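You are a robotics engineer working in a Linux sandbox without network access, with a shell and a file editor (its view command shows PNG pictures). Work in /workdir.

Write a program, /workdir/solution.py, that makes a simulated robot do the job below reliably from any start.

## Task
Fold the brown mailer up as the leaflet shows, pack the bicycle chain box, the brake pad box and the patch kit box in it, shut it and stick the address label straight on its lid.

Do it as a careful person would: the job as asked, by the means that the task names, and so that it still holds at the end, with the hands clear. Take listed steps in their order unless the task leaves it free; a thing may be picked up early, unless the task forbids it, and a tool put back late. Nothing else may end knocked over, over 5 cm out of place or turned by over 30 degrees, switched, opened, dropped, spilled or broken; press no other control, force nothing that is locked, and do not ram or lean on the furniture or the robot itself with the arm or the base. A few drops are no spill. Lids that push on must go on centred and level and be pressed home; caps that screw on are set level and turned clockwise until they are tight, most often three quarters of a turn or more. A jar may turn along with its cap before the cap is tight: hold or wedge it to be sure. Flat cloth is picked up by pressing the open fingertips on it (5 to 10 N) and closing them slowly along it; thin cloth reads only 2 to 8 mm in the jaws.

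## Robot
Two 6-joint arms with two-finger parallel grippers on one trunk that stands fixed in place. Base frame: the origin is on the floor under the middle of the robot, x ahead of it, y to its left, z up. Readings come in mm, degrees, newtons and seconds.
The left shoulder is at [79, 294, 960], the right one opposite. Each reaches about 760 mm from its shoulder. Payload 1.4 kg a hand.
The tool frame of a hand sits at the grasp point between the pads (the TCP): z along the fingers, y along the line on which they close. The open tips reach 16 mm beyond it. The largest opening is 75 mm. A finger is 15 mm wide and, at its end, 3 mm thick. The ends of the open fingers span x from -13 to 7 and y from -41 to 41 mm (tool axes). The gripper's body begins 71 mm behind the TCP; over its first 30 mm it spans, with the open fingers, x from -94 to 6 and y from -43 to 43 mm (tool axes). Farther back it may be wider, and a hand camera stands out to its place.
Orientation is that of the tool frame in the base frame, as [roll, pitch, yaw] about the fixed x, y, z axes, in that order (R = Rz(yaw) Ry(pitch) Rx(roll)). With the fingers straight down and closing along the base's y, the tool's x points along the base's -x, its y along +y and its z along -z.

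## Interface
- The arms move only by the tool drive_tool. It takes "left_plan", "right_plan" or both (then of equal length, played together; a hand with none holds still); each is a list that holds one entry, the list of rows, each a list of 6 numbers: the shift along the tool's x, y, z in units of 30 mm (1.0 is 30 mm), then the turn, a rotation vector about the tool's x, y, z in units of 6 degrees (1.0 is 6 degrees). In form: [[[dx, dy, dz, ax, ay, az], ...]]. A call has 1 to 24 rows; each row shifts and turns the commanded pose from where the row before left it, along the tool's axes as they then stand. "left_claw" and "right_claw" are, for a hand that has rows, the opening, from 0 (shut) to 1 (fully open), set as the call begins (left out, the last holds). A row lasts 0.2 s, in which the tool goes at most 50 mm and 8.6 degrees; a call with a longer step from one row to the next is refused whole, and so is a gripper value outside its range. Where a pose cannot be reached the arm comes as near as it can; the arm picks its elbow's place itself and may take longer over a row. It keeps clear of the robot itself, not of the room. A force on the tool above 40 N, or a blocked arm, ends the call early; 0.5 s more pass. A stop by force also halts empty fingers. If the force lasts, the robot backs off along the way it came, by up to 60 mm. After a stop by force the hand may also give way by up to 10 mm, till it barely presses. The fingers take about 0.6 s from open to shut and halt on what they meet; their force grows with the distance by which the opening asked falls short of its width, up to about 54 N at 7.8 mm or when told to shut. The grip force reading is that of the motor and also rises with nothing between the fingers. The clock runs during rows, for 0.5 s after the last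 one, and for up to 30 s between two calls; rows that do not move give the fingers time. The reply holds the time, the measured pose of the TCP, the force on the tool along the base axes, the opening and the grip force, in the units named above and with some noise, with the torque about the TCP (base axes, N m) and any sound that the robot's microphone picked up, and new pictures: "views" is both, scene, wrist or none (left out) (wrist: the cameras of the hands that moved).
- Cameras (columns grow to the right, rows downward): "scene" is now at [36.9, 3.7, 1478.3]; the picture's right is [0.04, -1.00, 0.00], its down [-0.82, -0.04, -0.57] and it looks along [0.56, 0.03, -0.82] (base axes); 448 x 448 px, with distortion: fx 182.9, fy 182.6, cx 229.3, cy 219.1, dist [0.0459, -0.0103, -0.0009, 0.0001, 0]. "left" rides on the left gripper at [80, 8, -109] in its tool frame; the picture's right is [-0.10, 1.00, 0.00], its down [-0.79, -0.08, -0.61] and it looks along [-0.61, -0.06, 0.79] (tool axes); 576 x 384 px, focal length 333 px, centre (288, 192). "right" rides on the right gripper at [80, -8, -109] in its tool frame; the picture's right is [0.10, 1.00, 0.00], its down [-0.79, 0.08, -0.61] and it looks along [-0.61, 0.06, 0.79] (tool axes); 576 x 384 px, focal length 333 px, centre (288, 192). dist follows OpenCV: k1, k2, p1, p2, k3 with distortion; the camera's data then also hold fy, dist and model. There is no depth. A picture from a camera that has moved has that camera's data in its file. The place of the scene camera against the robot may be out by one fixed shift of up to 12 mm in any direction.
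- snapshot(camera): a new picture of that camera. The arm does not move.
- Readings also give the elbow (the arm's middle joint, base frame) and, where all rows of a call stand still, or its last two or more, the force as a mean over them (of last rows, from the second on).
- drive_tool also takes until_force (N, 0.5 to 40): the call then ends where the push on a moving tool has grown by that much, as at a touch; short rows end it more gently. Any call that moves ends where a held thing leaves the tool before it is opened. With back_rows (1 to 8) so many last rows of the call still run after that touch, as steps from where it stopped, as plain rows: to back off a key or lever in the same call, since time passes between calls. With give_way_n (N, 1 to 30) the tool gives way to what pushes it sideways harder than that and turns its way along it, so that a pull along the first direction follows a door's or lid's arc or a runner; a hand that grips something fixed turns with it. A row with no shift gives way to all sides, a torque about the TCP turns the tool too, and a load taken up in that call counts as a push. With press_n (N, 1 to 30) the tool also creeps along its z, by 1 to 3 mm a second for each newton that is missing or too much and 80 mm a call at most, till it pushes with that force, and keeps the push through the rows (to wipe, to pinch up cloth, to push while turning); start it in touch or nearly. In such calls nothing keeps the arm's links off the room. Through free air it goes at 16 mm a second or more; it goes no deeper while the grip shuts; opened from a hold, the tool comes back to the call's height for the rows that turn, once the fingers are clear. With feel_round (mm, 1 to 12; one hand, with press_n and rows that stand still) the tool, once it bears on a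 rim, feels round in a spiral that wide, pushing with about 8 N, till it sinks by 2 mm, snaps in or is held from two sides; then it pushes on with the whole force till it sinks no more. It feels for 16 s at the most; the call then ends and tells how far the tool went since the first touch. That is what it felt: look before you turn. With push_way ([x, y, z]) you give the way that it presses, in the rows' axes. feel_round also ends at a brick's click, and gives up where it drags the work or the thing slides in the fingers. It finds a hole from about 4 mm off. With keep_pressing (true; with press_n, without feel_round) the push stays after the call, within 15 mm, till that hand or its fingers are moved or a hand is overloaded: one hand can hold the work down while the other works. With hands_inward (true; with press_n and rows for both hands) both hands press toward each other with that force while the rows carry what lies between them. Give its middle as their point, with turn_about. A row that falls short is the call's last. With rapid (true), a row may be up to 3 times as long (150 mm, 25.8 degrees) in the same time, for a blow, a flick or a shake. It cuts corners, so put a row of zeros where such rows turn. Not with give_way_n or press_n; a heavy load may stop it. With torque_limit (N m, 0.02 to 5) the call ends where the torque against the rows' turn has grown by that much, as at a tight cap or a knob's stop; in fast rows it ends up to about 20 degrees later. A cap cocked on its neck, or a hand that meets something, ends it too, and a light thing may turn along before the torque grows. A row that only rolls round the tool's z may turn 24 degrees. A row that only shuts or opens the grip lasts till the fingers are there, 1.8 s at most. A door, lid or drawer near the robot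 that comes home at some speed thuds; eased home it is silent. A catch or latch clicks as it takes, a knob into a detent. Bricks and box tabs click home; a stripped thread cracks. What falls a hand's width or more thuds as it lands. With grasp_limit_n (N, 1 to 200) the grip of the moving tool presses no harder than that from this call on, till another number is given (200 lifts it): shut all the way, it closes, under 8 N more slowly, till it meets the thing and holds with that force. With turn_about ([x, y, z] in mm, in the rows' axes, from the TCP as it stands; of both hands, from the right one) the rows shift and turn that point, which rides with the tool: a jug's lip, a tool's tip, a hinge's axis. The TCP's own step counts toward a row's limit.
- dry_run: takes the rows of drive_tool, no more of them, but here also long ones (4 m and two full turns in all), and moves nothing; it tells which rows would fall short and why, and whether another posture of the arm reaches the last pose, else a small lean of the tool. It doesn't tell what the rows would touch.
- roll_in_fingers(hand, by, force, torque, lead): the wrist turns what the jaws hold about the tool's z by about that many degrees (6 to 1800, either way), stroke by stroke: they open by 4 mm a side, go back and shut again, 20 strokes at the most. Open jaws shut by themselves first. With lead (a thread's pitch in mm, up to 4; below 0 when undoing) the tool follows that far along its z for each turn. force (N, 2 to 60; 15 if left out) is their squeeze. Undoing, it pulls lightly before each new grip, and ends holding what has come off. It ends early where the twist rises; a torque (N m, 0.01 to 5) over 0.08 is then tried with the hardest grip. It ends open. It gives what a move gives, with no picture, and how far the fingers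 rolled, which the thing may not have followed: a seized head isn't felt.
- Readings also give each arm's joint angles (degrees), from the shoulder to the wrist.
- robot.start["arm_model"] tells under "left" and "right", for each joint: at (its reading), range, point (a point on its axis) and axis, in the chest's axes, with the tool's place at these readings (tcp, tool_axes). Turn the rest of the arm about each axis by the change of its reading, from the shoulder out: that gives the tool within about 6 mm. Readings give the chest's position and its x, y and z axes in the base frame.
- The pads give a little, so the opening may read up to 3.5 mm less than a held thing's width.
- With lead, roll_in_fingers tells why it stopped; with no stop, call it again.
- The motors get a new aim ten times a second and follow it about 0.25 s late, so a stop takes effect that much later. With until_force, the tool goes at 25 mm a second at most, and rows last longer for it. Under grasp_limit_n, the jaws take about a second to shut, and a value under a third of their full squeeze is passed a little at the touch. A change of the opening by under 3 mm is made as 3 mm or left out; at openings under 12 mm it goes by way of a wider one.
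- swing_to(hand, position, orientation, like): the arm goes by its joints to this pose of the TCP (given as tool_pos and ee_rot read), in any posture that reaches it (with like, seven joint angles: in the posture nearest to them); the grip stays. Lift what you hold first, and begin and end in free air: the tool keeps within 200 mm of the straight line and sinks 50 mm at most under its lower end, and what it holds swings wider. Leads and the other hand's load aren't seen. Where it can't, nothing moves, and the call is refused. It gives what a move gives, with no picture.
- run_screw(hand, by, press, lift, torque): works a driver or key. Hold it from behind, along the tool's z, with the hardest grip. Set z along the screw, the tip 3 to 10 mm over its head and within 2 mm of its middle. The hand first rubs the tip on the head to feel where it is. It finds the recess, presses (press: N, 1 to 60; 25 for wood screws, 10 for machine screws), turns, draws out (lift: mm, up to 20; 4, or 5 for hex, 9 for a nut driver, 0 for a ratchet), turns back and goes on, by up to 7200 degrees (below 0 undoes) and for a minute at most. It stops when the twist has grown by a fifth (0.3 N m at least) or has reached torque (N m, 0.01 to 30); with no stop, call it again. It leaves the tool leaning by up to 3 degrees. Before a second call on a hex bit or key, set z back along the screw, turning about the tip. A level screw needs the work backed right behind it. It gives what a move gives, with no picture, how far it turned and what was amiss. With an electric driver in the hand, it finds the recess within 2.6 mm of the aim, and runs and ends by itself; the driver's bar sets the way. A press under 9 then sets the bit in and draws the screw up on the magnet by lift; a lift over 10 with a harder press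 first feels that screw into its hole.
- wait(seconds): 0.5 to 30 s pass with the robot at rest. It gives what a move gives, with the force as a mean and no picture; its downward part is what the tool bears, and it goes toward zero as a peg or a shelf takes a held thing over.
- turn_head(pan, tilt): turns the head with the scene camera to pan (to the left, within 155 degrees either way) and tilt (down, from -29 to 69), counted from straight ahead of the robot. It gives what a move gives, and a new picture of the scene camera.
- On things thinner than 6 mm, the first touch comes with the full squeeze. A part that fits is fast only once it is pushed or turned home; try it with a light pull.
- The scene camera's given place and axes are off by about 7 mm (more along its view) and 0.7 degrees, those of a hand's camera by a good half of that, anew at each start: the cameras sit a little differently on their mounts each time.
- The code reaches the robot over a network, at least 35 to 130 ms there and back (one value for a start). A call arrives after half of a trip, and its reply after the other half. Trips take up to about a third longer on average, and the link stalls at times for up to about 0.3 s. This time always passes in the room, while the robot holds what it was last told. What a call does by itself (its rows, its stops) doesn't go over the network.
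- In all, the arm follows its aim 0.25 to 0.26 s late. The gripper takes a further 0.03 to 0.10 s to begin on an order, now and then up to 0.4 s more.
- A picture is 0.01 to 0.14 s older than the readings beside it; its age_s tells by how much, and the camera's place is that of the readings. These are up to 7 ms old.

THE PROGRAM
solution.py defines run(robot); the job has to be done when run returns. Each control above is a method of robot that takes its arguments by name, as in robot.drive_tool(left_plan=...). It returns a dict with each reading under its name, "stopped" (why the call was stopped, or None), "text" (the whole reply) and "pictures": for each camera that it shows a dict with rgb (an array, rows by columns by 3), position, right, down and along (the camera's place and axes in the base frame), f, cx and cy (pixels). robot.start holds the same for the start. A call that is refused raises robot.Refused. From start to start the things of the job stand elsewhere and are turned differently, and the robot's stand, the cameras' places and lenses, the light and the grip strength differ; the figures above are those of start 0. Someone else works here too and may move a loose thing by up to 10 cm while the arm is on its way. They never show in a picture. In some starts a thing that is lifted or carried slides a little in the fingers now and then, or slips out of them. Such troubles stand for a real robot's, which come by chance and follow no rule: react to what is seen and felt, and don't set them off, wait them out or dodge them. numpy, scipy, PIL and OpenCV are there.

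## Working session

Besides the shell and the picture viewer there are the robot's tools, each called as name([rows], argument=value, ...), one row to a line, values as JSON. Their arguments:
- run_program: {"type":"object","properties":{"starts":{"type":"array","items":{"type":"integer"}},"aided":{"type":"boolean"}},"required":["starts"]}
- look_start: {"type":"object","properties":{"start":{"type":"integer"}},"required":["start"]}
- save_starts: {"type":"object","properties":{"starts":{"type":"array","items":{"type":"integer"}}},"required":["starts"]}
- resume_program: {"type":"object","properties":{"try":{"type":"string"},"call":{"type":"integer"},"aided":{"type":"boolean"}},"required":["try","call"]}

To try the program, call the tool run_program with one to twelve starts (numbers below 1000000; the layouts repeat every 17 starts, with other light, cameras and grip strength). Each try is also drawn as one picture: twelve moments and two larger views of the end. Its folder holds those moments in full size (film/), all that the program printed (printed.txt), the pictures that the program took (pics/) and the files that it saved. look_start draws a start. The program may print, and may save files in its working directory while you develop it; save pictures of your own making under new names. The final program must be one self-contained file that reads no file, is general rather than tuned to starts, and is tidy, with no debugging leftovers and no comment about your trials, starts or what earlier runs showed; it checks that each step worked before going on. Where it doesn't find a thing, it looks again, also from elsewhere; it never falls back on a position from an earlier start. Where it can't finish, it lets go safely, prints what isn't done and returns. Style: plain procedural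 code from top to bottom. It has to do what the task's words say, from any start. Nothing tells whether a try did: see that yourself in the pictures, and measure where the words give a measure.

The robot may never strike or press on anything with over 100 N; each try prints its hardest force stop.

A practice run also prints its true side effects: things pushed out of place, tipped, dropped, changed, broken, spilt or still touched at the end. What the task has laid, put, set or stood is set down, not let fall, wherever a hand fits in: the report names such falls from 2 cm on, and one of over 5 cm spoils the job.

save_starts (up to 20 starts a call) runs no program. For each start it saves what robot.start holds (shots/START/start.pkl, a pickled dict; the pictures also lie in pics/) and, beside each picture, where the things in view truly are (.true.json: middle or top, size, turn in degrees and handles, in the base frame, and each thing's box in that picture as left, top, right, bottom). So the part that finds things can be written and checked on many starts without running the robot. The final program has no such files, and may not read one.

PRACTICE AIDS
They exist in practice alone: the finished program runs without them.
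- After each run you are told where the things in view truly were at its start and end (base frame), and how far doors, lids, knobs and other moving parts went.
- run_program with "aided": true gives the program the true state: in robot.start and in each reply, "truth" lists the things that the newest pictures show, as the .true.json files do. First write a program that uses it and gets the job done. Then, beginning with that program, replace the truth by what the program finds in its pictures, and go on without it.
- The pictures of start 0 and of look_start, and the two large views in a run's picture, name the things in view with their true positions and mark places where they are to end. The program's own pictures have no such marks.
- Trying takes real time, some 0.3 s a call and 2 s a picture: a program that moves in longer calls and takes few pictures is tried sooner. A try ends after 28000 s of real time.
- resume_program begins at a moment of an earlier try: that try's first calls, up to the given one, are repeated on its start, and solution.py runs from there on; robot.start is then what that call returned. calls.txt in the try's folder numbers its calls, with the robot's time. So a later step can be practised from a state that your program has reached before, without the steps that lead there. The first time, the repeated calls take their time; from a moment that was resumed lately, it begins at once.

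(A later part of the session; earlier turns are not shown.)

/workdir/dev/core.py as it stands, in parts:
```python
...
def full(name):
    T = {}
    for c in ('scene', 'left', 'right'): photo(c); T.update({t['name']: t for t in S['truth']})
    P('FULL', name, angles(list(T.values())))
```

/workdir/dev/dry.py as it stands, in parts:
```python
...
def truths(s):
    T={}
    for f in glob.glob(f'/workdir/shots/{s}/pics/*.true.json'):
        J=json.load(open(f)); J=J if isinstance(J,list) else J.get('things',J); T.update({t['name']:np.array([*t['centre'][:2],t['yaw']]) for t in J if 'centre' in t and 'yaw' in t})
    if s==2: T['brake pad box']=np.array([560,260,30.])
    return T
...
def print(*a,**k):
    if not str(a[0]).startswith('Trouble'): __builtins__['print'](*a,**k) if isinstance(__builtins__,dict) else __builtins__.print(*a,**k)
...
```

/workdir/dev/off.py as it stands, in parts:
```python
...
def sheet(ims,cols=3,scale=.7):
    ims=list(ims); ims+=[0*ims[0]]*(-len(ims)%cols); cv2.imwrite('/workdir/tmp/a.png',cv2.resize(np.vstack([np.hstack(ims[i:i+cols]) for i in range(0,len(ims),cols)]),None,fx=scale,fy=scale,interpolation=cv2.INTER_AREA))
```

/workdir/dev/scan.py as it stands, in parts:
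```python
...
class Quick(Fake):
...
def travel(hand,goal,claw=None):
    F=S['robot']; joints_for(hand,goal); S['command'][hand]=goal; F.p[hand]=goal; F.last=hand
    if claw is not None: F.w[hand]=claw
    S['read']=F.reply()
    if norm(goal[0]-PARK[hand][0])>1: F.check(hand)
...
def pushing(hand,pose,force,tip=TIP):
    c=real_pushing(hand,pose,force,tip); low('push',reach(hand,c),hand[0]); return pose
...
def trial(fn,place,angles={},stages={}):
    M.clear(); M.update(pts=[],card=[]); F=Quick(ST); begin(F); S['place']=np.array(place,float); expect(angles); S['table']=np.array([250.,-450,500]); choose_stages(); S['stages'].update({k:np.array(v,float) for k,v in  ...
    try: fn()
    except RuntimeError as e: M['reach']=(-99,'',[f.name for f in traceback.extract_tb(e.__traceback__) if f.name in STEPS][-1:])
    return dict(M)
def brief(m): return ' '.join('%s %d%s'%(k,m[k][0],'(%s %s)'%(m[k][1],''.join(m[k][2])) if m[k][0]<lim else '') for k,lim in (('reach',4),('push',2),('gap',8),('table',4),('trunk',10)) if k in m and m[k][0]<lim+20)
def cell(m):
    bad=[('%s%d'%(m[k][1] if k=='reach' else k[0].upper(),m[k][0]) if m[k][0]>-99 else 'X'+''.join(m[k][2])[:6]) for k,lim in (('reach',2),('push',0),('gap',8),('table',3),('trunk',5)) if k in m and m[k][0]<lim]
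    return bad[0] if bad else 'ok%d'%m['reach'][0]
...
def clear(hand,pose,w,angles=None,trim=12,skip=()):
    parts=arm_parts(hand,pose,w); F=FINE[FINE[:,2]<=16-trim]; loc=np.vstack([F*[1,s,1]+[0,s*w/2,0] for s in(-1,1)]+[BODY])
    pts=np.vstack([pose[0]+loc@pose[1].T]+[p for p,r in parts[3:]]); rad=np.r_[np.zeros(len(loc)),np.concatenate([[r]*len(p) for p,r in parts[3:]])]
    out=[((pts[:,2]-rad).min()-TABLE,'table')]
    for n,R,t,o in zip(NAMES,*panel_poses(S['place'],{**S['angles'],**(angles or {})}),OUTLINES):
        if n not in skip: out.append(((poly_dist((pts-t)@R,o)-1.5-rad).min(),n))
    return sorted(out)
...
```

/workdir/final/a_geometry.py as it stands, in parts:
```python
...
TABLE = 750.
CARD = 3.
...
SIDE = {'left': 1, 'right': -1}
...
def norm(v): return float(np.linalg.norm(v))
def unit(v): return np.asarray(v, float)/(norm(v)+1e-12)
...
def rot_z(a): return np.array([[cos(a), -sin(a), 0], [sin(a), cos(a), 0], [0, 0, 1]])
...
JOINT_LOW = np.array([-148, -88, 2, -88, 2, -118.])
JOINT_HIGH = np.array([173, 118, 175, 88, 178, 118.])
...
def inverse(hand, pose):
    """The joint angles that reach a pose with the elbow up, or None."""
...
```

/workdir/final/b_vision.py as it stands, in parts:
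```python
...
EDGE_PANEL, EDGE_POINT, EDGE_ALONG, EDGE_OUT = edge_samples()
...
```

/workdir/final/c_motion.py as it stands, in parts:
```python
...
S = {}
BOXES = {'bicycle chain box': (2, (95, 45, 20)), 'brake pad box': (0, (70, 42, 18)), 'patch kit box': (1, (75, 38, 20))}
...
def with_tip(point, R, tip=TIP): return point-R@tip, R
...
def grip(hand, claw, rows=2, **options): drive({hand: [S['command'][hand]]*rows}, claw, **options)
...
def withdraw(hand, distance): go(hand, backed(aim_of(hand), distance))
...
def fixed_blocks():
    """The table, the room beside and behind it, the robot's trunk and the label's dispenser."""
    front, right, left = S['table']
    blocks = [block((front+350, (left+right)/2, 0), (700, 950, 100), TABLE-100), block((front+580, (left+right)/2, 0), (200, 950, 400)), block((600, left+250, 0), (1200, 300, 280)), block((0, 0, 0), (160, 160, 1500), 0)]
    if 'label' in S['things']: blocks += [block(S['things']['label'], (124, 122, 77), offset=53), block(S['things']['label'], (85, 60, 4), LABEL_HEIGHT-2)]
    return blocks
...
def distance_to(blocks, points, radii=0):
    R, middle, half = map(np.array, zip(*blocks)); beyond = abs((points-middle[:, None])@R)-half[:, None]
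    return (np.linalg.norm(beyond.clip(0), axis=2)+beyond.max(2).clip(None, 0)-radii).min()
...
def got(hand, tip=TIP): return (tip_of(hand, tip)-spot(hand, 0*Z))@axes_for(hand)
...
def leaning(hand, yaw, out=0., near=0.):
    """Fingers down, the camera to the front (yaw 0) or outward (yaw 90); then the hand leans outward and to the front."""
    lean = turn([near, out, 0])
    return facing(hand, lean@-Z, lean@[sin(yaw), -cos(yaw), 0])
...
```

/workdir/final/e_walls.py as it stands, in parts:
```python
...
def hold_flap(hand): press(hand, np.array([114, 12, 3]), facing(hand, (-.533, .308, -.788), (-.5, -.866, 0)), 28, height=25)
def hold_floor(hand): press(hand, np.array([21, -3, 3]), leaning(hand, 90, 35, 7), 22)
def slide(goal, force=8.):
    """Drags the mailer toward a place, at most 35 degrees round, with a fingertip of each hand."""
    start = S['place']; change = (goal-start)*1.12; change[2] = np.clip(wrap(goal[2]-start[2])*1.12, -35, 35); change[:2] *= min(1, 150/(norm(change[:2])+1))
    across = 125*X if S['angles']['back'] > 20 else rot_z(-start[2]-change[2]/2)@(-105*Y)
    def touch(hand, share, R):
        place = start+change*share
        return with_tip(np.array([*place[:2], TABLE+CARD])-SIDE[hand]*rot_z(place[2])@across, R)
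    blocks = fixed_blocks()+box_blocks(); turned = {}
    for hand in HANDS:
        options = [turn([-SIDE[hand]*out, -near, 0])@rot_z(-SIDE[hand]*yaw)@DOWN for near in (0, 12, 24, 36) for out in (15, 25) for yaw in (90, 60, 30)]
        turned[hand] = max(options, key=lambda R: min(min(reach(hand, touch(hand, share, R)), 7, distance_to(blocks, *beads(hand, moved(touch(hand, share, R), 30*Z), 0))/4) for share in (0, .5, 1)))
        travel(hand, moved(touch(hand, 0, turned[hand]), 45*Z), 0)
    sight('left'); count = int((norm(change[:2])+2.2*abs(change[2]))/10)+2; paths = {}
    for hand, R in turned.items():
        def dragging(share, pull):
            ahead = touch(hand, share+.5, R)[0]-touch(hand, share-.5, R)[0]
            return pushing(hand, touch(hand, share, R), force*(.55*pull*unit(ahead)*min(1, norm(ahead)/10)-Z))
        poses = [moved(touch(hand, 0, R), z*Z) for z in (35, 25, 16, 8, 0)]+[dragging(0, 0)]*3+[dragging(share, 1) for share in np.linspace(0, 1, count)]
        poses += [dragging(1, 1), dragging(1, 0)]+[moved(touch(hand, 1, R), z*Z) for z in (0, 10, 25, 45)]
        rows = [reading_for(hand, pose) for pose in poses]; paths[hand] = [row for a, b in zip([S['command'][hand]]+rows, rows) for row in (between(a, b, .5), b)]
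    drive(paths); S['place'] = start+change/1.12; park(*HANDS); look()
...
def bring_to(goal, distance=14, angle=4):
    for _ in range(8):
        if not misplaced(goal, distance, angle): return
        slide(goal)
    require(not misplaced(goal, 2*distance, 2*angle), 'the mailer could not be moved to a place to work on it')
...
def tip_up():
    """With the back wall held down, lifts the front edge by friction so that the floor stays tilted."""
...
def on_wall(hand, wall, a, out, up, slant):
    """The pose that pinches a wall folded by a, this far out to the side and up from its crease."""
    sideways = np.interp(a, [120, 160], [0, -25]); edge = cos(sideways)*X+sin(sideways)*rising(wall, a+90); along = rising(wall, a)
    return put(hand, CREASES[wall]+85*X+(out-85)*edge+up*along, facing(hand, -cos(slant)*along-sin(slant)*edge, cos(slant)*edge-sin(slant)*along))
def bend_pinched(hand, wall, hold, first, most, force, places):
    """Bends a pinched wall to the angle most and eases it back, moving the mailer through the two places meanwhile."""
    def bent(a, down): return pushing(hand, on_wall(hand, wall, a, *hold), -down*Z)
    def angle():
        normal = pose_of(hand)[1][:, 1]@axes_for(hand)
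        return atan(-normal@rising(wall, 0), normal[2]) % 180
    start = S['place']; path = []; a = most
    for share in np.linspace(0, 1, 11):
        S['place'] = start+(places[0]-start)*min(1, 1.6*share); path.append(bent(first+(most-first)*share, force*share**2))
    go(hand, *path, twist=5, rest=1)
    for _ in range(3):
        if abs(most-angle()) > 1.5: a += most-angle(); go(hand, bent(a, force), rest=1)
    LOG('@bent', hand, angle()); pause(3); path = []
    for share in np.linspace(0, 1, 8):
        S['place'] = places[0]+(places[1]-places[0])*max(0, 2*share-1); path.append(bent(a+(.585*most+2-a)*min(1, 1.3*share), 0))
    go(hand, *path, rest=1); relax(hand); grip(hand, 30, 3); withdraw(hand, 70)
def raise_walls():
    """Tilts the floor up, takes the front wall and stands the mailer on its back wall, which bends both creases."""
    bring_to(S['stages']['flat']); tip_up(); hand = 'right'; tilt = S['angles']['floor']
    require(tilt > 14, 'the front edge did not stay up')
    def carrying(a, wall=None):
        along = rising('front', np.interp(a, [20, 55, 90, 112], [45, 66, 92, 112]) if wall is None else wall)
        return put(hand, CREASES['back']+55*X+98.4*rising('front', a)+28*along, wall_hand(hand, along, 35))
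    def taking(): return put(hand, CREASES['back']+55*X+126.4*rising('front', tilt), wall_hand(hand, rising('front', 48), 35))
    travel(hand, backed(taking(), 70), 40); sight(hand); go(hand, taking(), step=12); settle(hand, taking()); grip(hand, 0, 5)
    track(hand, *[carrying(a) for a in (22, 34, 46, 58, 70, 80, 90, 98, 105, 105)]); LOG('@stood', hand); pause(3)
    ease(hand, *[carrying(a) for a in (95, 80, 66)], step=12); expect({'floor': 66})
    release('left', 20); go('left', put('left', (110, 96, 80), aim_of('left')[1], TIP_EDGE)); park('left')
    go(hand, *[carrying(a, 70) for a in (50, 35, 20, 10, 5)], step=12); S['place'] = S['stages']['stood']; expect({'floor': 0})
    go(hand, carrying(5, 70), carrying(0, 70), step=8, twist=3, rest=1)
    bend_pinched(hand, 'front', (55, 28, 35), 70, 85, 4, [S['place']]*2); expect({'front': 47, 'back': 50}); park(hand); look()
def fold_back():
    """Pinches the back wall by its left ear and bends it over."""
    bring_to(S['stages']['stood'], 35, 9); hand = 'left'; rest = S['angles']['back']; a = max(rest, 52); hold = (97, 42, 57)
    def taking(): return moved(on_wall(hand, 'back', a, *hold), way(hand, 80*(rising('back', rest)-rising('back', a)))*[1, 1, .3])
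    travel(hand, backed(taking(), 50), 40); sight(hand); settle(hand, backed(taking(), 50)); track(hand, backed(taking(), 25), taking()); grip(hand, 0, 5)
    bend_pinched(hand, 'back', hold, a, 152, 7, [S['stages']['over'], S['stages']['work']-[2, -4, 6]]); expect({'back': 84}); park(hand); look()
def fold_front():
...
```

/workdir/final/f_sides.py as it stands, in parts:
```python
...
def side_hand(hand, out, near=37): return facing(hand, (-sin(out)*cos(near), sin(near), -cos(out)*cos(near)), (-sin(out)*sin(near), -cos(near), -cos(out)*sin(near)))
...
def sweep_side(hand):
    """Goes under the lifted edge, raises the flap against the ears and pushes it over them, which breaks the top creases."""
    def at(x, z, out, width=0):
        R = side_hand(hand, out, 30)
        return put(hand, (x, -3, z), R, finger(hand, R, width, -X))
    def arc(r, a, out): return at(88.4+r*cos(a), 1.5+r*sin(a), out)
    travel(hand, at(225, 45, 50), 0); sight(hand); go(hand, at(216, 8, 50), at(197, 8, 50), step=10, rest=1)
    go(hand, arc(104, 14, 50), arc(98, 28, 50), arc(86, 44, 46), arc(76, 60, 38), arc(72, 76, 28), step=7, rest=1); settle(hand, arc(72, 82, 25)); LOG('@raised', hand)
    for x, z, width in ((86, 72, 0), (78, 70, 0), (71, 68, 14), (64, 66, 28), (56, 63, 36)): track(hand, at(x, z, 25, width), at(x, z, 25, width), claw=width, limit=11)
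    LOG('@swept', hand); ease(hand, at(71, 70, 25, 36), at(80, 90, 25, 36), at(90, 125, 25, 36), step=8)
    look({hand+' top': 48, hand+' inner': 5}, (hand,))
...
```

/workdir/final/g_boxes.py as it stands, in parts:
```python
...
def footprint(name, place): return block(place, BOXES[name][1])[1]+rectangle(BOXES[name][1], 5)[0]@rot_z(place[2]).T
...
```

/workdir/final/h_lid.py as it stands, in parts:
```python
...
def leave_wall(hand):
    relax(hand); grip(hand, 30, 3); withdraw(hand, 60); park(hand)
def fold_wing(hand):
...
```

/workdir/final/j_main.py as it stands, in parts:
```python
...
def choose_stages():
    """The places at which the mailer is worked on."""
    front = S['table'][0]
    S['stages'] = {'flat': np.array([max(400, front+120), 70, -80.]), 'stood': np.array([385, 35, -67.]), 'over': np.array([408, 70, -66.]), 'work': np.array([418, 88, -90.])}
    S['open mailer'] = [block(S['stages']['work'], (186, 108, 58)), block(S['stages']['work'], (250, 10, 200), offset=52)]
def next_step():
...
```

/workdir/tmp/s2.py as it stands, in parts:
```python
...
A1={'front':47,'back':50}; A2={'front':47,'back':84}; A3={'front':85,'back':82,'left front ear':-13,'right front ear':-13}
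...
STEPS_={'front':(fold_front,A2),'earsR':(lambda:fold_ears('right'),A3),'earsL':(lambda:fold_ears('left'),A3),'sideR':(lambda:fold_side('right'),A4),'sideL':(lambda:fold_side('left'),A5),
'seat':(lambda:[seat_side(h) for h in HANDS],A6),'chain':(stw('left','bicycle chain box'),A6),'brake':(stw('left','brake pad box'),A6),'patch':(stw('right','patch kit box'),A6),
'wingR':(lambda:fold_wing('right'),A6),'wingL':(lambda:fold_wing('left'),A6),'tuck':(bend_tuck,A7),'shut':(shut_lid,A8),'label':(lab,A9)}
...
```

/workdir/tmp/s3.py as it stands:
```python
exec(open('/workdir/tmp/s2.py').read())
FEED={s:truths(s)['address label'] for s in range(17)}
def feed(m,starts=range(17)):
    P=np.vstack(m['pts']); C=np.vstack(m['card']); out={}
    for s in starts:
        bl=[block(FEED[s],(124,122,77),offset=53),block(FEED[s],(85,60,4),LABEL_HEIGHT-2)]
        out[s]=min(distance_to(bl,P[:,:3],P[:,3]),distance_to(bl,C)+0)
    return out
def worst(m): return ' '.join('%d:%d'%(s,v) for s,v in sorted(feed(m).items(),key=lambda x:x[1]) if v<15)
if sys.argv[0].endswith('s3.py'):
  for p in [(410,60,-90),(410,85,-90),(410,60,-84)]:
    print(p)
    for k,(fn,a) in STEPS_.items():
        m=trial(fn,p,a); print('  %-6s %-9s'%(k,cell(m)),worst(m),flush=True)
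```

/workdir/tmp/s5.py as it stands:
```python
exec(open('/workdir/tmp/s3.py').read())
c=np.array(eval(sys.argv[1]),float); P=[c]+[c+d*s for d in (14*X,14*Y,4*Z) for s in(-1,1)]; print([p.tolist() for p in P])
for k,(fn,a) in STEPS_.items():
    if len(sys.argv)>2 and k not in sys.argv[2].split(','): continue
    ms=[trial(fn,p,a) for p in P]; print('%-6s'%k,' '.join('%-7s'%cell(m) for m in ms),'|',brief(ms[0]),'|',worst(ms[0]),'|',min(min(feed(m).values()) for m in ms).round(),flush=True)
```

View /workdir/shots/7/pics/000_scene.png

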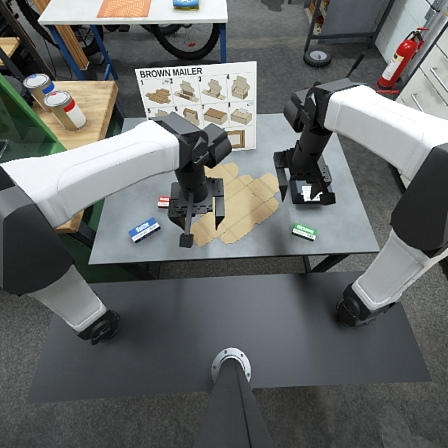

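```bash
cd /workdir && python3 - <<'E'
s=open('final/f_sides.py').read()
s=s.replace("        R = side_hand(hand, out, 30)\n","        R = side_hand(hand, out, np.interp(x, [100, 190], [30, 39]))\n").replace("travel(hand, at(225, 45, 50), 0)","travel(hand, at(219, 45, 48), 0)").replace("at(216, 8, 50), at(197, 8, 50)","at(215, 8, 48), at(197, 8, 48)")
open('final/f_sides.py','w').write(s)
s=open('final/e_walls.py').read()
s=s.replace("np.array([21, -3, 3]), leaning(hand, 90, 35, 7)","np.array([23, -3, 3]), leaning(hand, 90, 35.5, 7)")
open('final/e_walls.py','w').write(s)
E
python3 tmp/s5.py "(410,78,-91)" sideR,sideL,earsR
cat > tmp/s7.py <<'E'
exec(open('/workdir/tmp/s3.py').read())
c=np.array([374,45,-92.5]); P=[c]+[c+d*s for d in (14*X,14*Y,3.5*Z) for s in(-1,1)]
ms=[trial(raise_walls,p) for p in P]; print('raise',' '.join('%-7s'%cell(m) for m in ms),'|',brief(ms[0]),'|',worst(ms[0]))
for stood in ((385,35,-67),(385,55,-67),(395,55,-72),(385,70,-75)):
    m=trial(raise_walls,c,stages={'stood':stood}); print(stood,'raise',cell(m),brief(m),worst(m))
    for over in ((408,70,-66),(400,85,-66)):
        m=trial(fold_back,stood,A1,stages={'over':over,'work':(410,78,-91)}); print('    back',over,cell(m),brief(m),worst(m))
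E
python3 tmp/s7.py
```

```text
[[410.0, 78.0, -91.0], [396.0, 78.0, -91.0], [424.0, 78.0, -91.0], [410.0, 64.0, -91.0], [410.0, 92.0, -91.0], [410.0, 78.0, -95.0], [410.0, 78.0, -87.0]]
earsR  ok15    ok12    ok18    ok14    ok16    ok11    ok19    | reach 15 table 16 | 16:8 9:10 8:11 | 5.0
sideR  ok15    ok12    ok19    ok15    ok16    G4      ok20    | reach 15 gap 9 table 11 | 7:4 | -5.0
sideL  ok26    ok23    ok28    ok24    ok26    ok30    ok19    | gap 9 table 11 |  | 73.0
raise ok8     ok12    ok4     ok10    ok6     lj40    ok12    | reach 8 gap 22 table 15 | 8:4 13:13 16:14
(385, 35, -67) raise ok8 reach 8 gap 22 table 15 8:4 13:13 16:14
    back (408, 70, -66) lj61 reach 1(lj6 bend_pinched) push 3 table 12 13:13
    back (400, 85, -66) lj40 reach 0(lj4 bend_pinched) push 0(l bend_pinched) table 12 13:13
(385, 55, -67) raise ok8 reach 8 gap 22 table 15 8:4 16:14
    back (408, 70, -66) lj61 reach 1(lj6 bend_pinched) push 3 table 12 
    back (400, 85, -66) lj40 reach 0(lj4 bend_pinched) push 0(l bend_pinched) table 12 
(395, 55, -72) raise ok8 reach 8 gap 22 table 15 8:4 16:14
    back (408, 70, -66) lj61 reach 1(lj6 bend_pinched) push 3 table 12 
    back (400, 85, -66) lj40 reach 0(lj4 bend_pinched) push 0(l bend_pinched) table 12 
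(385, 70, -75) raise ok8 reach 8 gap 22 table 15 8:4 16:14
    back (408, 70, -66) lj61 reach 1(lj6 bend_pinched) push 3 table 12 
    back (400, 85, -66) lj40 reach 0(lj4 bend_pinched) push 0(l bend_pinched) table 12 
```

```bash
cd /workdir && cat > tmp/s8.py <<'E'
exec(open('/workdir/tmp/s3.py').read())
trial(lambda:0,(410,70,-90),A1); h='left'
for slant in (57,50,63):
  for yaw in (-55,-60,-66,-72):
    row=[]
    for x,y in ((408,70),(380,70),(430,70),(408,40),(408,100),(430,40),(380,40)):
        S['place']=np.array([x,y,yaw],float); p=real_pushing(h,on_wall(h,'back',152,97,42,slant),-7*Z); q=inverse(h,p)
        row.append('%-18s'%('X' if q is None else '%d %d %d'%(q[2],q[3],q[5])))
    print(slant,yaw,*row,clear(h,on_wall(h,'back',152,97,42,slant),3,{'back':146,'left back ear':-20},skip=('left back ear','back'))[0])
print(JOINT_LOW,JOINT_HIGH)
E
python3 tmp/s8.py; cat runs/04[3-9]_start12/out.txt runs/05[0-3]_start12/out.txt | grep -n "top cmd" | cut -c1-220
```

```text
57 -55 170 -82 -71        174 -92 -68        166 -76 -73        166 -76 -68        173 -88 -76        162 -71 -70        170 -82 -65        (np.float64(-1.4474790104889759), 'left wing')
57 -60 169 -81 -77        174 -91 -75        165 -74 -79        166 -76 -73        172 -83 -82        162 -71 -75        171 -84 -71        (np.float64(-1.4474790104889972), 'left wing')
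57 -66 168 -75 -84        173 -86 -82        163 -69 -85        165 -73 -80        169 -75 -89        161 -67 -81        170 -82 -78        (np.float64(-1.447479010488983), 'left wing')
57 -72 165 -67 -92        171 -77 -90        160 -61 -92        163 -68 -87        166 -64 -97        159 -62 -88        169 -76 -85        (np.float64(-1.4474790104890114), 'left wing')
50 -55 168 -74 -68        172 -80 -64        164 -70 -70        163 -67 -64        171 -81 -72        160 -64 -66        167 -71 -61        (np.float64(-1.4817475285086943), 'left wing')
50 -60 168 -76 -74        173 -84 -71        164 -70 -75        164 -70 -70        171 -81 -78        161 -66 -72        168 -75 -67        (np.float64(-1.4817475285086517), 'left wing')
50 -66 168 -75 -81        173 -84 -78        163 -68 -82        164 -71 -77        170 -77 -85        160 -66 -78        169 -77 -74        (np.float64(-1.4817475285087085), 'left wing')
50 -72 166 -70 -87        171 -79 -86        161 -64 -89        163 -68 -83        168 -70 -93        159 -63 -85        169 -76 -81        (np.float64(-1.4817475285086517), 'left wing')
63 -55 171 -87 -74        175 -100 -72       167 -80 -76        168 -82 -70        173 -91 -79        164 -76 -72        172 -91 -68        (np.float64(-1.4091073515466253), 'left wing')
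63 -60 170 -83 -80        174 -95 -78        165 -75 -81        167 -80 -76        171 -83 -85        163 -73 -77        172 -90 -74        (np.float64(-1.4091073515466395), 'left wing')
63 -66 167 -74 -87        172 -85 -86        162 -67 -88        165 -74 -83        168 -70 -94        161 -68 -84        170 -84 -81        (np.float64(-1.4091073515466395), 'left wing')
63 -72 163 -62 -96        169 -71 -95        158 -57 -96        162 -65 -90        163 -56 -103       157 -60 -91        168 -74 -88        (np.float64(-1.4091073515466537), 'left wing')
[-148.  -88.    2.  -88.    2. -118.] [173. 118. 175.  88. 178. 118.]
5:top cmd 163 hand 160.5 [82.2  4.8 32.5] [ -4.6   2.5 -15.4] bw=145 fw=46 l=1 lbe=-27 llw=-14 low=3 B[388  50 757] -70 t7
52:top cmd 155 hand 151.6 [91.9  5.6 28.9] [ -2.9  -1.6 -18.3] bw=142 fw=46 lbe=-16 llw=-5 B[388  59 755] -69 t4
```

```bash
cd /workdir && cat > tmp/s9.py <<'E'
exec(open('/workdir/tmp/s3.py').read())
old=Quick.check
def check(s,h): old(s,h); print(inverse(h,s.p[h]).round(), got(h).round())
Quick.check=check
trial(fold_back,(385,50,-67),A1,stages={'over':(408,70,-66),'work':(410,78,-91)})
E
python3 tmp/s9.py | awk 'NR%2==1'; grep -h -A3 "top cmd 1[56]" runs/04[3-9]_start12/out.txt runs/05[0-3]_start12/out.txt | cut -c1-220; cat dev/e29.py; grep -n "def square_up" -A6 dev/steps.py
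```

```text
[-10.  47.  95.  55.  27. -66.] [139.  94.  56.]
[ -6.  47.  99.  46.  26. -59.] [139.  94.  56.]
[ -3.  46. 103.  35.  25. -51.] [87. 50. 34.]
[ -2.  36. 117.  17.  30. -49.] [87. 50. 34.]
[  0.  27. 130.  -1.  36. -48.] [87. 50. 34.]
[  3.  21. 141. -18.  42. -49.] [87. 50. 34.]
[  6.  20. 152. -37.  49. -51.] [87. 50. 34.]
[ 10.  24. 161. -59.  56. -55.] [87. 50. 34.]
[ 12.  28. 164. -69.  60. -64.] [87. 50. 34.]
[ 15.  33. 166. -75.  63. -74.] [97. 24. 35.]
[ 20.  40. 167. -84.  71. -86.] [97. 24. 35.]
[ 12.  29. 164. -69.  60. -64.] [ 78. -36.  25.]
[  3.  21. 148. -31.  45. -58.] [ 78. -36.  25.]
[ -1.  34. 114.  20.  34. -80.] [ 78. -36.  25.]
[  -3.   49.   83.   62.   34. -108.] [97. 49. 43.]
top cmd 163 hand 160.5 [82.2  4.8 32.5] [ -4.6   2.5 -15.4] bw=145 fw=46 l=1 lbe=-27 llw=-14 low=3 B[388  50 757] -70 t7
FULL top bw=147 fw=46 l=1 lbe=-27 llw=-14 low=3 B[387  49 757] -71 t6
back hand 95.6 [97.  40.7 41.9] [0.5 0.7 0.7] bw=94 fw=46 l=-1 lbe=-7 llw=-4 low=3 lwt=1 B[417  87 759] -85 t4
free [153.1  37.4  79.1] [1.3 1.9 1. ] bw=85 fw=46 l=-1 lbe=-9 llw=-4 low=1 lwt=1 B[416  87 752] -85 t0
--
top cmd 155 hand 151.6 [91.9  5.6 28.9] [ -2.9  -1.6 -18.3] bw=142 fw=46 lbe=-16 llw=-5 B[388  59 755] -69 t4
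FULL top bw=144 fw=46 lbe=-18 llw=-7 B[388  60 755] -68 t3
back hand 90.5 [95.4 45.8 43.8] [ 0.9 -0.4  0. ] bw=90 fw=46 lbe=-4 B[411  86 755] -92 t2
free [152.5  46.1  83.2] [ 0.2 -0.9  0.2] bw=83 fw=46 lbe=-4 B[411  86 751] -92 t0
def main(robot):
    again(robot,'032_start12',91)
    back_wall(50); square_up(); mark('back')
    front_wall(true('fw')); square_up(); full('front'); mark('front')
    for h in ('left','right'):
        hold_flap(other(h),28)
        ear(h,'bw',true('bw')); ear(h,'fw',true('fw')); look(h); full('ears'); mark('ears')
        if h=='right':
            side_catch(h); mark('caught'); go({h:[put(h,(235,-18,110),aim(h)[1])]})
        park(h); leave_flap(other(h)); look('scene'); mark('parked')
    hold_ears('left',(true('lfe')+true('lbe'))/2); full('held'); mark('held')
    swing('right',*put('right',(228,-14,70),side_hand('right',44,25)))
    side_up('right'); full('sideup'); mark('sideup')
    if true('row') > 50: roll_in('right'); full('rolled'); mark('rolled')
140:def square_up(goal=WORK):
141-    d = S['box']-goal
142-    if np.hypot(*d[:2]) > 12 or abs(d[2]) > 4:
143-        slide(goal, {'left': (-125, 0), 'right': (125, 0)}, lean=(90, 15, 0)); park('left'); park('right'); look('scene')
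144-def hold_ears(h, th, f=18.):
145-    R = leaning(h, 90, 15, 1); u = 85+27*C(th); at_ = lambda u, z, f: pushing(h, put(h, (u, 0, z), R), [0, 0, -f])
146-    pt, R0, tip = S['held', h]; lift(h, 65); go({h: [put(h, (u+10, -5, 90), R)]}); go({h: [at_(u, 70, 0)]}, claw={h: 66}, rest=1); settle({h: at_(u, 66, 0)})
```

```bash
cd /workdir && python3 - <<'E'
s=open('final/j_main.py').read()
a=s.index("    front = S['table'][0]"); b=s.index("    S['open mailer']")
s=s[:a]+"""    def roomiest(places, points): return max(np.array(places), key=lambda place: min(18, distance_to(fixed_blocks()[4:], [*place[:2], TABLE]+points@rot_z(place[2]).T)))
    S['stages'] = {'flat': roomiest([(372, y, -92.5) for y in (42, 50, 58)], EDGE_POINT), 'stood': np.array([385, 50, -67.]), 'over': np.array([412, 70, -68.]), 'work': roomiest([(410, y, -91.) for y in (76, 86, 96)], np.array([[335, 30, 60]]))}
"""+s[b:]
s=s.replace('"""The places at which the mailer is worked on."""','"""Chooses the places at which the mailer is worked on, within both arms\' reach and clear of the dispenser."""')
open('final/j_main.py','w').write(s)
s=open('final/e_walls.py').read()
s=s.replace("S['stages']['work']-[2, -4, 6]","S['stages']['work']-[-2, -4, 4]").replace("grip(hand, 30, 3); withdraw(hand, 70)","grip(hand, 30, 3); withdraw(hand, 60)")
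s=s.replace("""    across = 125*X if S['angles']['back'] > 20 else rot_z(-start[2]-change[2]/2)@(-105*Y)
    def touch(hand, share, R):
        place = start+change*share
        return with_tip(np.array([*place[:2], TABLE+CARD])-SIDE[hand]*rot_z(place[2])@across, R)""","""    midway = rot_z(-start[2]-change[2]/2); across = midway@-Y; across *= min(105, 72/(abs(across[1])+1e-9)); ahead = 18*midway@X
    if S['angles']['back'] > 20: across, ahead = 125*X, 0*X
    def touch(hand, share, R):
        place = start+change*share
        return with_tip(np.array([*place[:2], TABLE+CARD])+rot_z(place[2])@(ahead-SIDE[hand]*across), R)""")
s=s.replace("""            ahead = touch(hand, share+.5, R)[0]-touch(hand, share-.5, R)[0]
            return pushing(hand, touch(hand, share, R), force*(.55*pull*unit(ahead)*min(1, norm(ahead)/10)-Z))""","""            onward = touch(hand, share+.5, R)[0]-touch(hand, share-.5, R)[0]
            return pushing(hand, touch(hand, share, R), force*(.55*pull*unit(onward)*min(1, norm(onward)/10)-Z))""")
s=s.replace("bring_to(S['stages']['flat']); tip_up()","bring_to(S['stages']['flat'], 12, 3); tip_up()")
open('final/e_walls.py','w').write(s)
E
cat > tmp/s10.py <<'E'
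exec(open('/workdir/tmp/s3.py').read())
im=np.full((900,500,3),255,np.uint8)
def dots(P,c,rad=None):
    for i,p in enumerate(P): cv2.circle(im,(int(p[0]-200),int(500-p[1])),1,c,-1)
runs=[(raise_walls,(372,45,-92.5),{},(255,0,0)),(fold_back,(385,50,-67),A1,(0,160,0))]+[(fn,(410,78,-91),a,(0,0,255)) for fn,a in STEPS_.values()]
for fn,p,a,c in runs:
    m=trial(fn,p,a); P=np.vstack(m['pts']); P=P[P[:,2]-P[:,3]<TABLE+27]; dots(P,c); C=np.vstack(m['card']); dots(C[C[:,2]<TABLE+25],tuple(x//2+100 for x in c))
for y in range(-400,500,100): cv2.putText(im,str(y),(0,500-y),0,.4,(0,0,0)); cv2.line(im,(30,500-y),(500,500-y),(220,220,220))
for x in range(300,700,100): cv2.putText(im,str(x),(x-200,890),0,.4,(0,0,0)); cv2.line(im,(x-200,0),(x-200,880),(220,220,220))
for s in range(17):
    T=truths(s)
    for n in BOXES:
        f=footprint(n,T[n]); cv2.polylines(im,[cv2.convexHull(np.c_[f[:,0]-200,500-f[:,1]].astype(np.int32))],True,(90,90,90)); cv2.putText(im,str(s),(int(T[n][0]-205),int(505-T[n][1])),0,.35,(0,0,0))
cv2.imwrite('/workdir/tmp/a.png',im)
E
python3 tmp/s10.py
```

```text
Traceback (most recent call last):
  File "/workdir/tmp/s10.py", line 7, in <module>
    m=trial(fn,p,a); P=np.vstack(m['pts']); P=P[P[:,2]-P[:,3]<TABLE+27]; dots(P,c); C=np.vstack(m['card']); dots(C[C[:,2]<TABLE+25],tuple(x//2+100 for x in c))
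  File "<string>", line 26, in trial
  File "/workdir/final/j_main.py", line 5, in choose_stages
    S['stages'] = {'flat': roomiest([(372, y, -92.5) for y in (42, 50, 58)], EDGE_POINT), 'stood': np.array([385, 50, -67.]), 'over': np.array([412, 70, -68.]), 'work': roomiest([(410, y, -91.) for y in (76, 86, 96)], np.array([[335, 30, 60]]))}
                           ~~~~~~~~^^^^^^^^^^^^^^^^^^^^^^^^^^^^^^^^^^^^^^^^^^^^^^^^^^^^^
  File "/workdir/final/j_main.py", line 4, in roomiest
    def roomiest(places, points): return max(np.array(places), key=lambda place: min(18, distance_to(fixed_blocks()[4:], [*place[:2], TABLE]+points@rot_z(place[2]).T)))
                                         ~~~^^^^^^^^^^^^^^^^^^^^^^^^^^^^^^^^^^^^^^^^^^^^^^^^^^^^^^^^^^^^^^^^^^^^^^^^^^^^^^^^^^^^^^^^^^^^^^^^^^^^^^^^^^^^^^^^^^^^^^^^^^^^
  File "/workdir/final/j_main.py", line 4, in <lambda>
    def roomiest(places, points): return max(np.array(places), key=lambda place: min(18, distance_to(fixed_blocks()[4:], [*place[:2], TABLE]+points@rot_z(place[2]).T)))
                                                                                         ~~~~~~~~~~~^^^^^^^^^^^^^^^^^^^^^^^^^^^^^^^^^^^^^^^^^^^^^^^^^^^^^^^^^^^^^^^^^^
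  File "/workdir/final/c_motion.py", line 103, in distance_to
    R, middle, half = map(np.array, zip(*blocks)); beyond = abs((points-middle[:, None])@R)-half[:, None]
    ^^^^^^^^^^^^^^^
ValueError: not enough values to unpack (expected 3, got 0)
```

View /workdir/tmp/a.png

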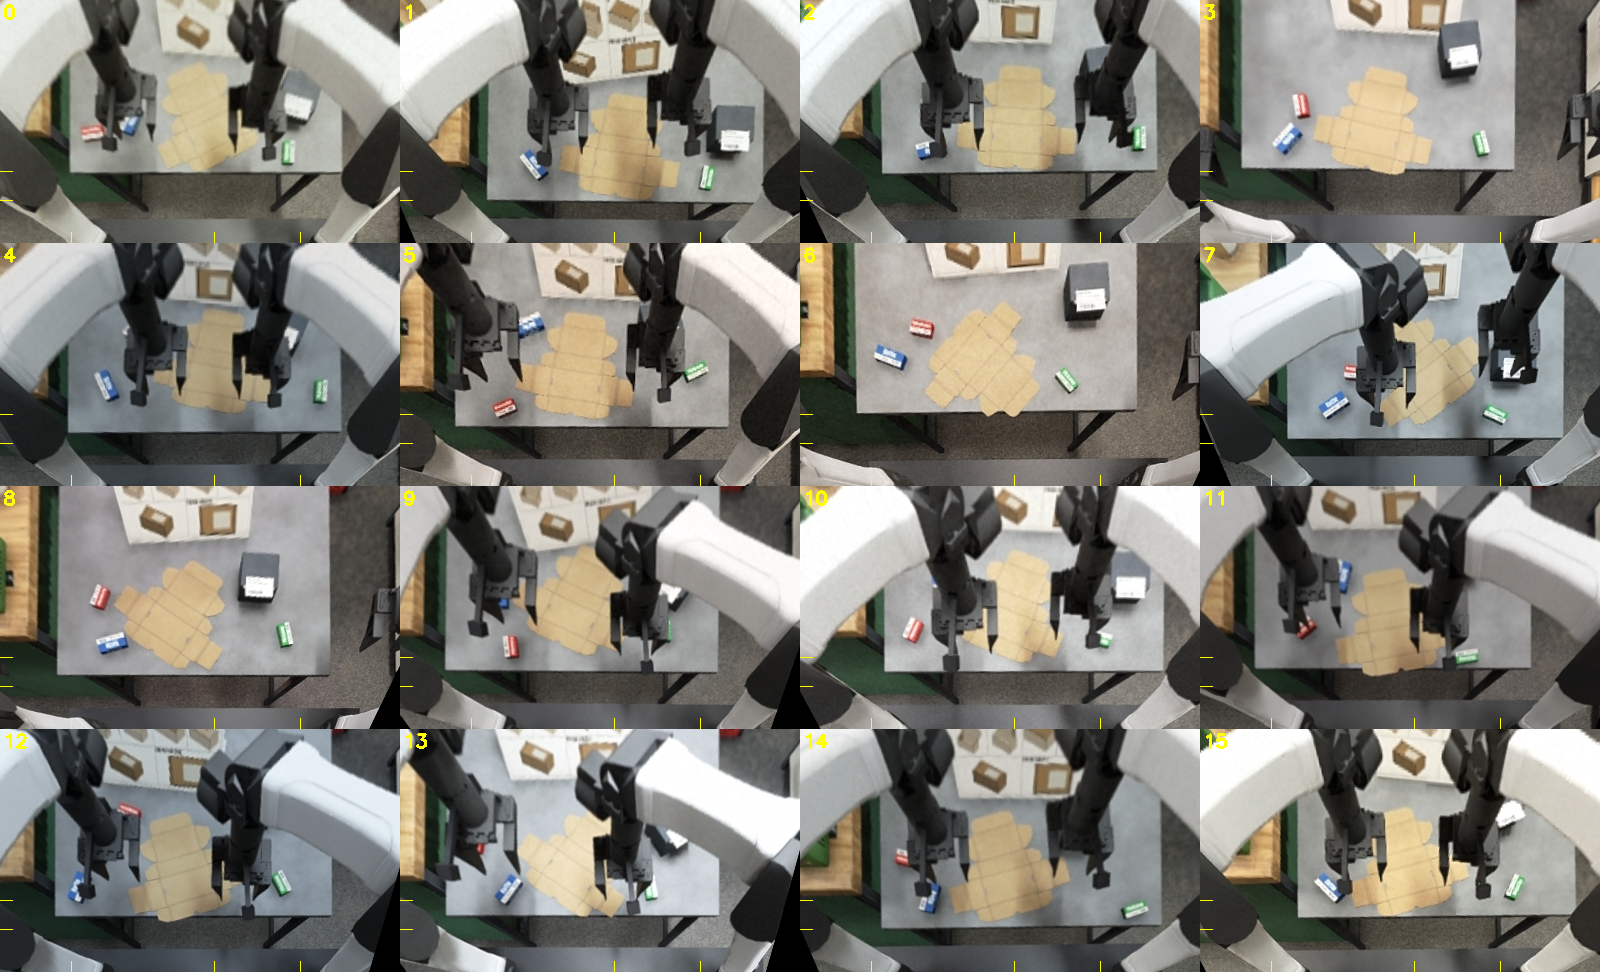

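```bash
cd /workdir && sed -i "s/S\['table'\]=np.array(\[250.,-450,500\]); choose_stages();/S['table']=np.array([250.,-450,500]); keep_thing('label',(600,-300,-90)); choose_stages();/" dev/scan.py && python3 tmp/s10.py && echo ok
```

```text
ok
```

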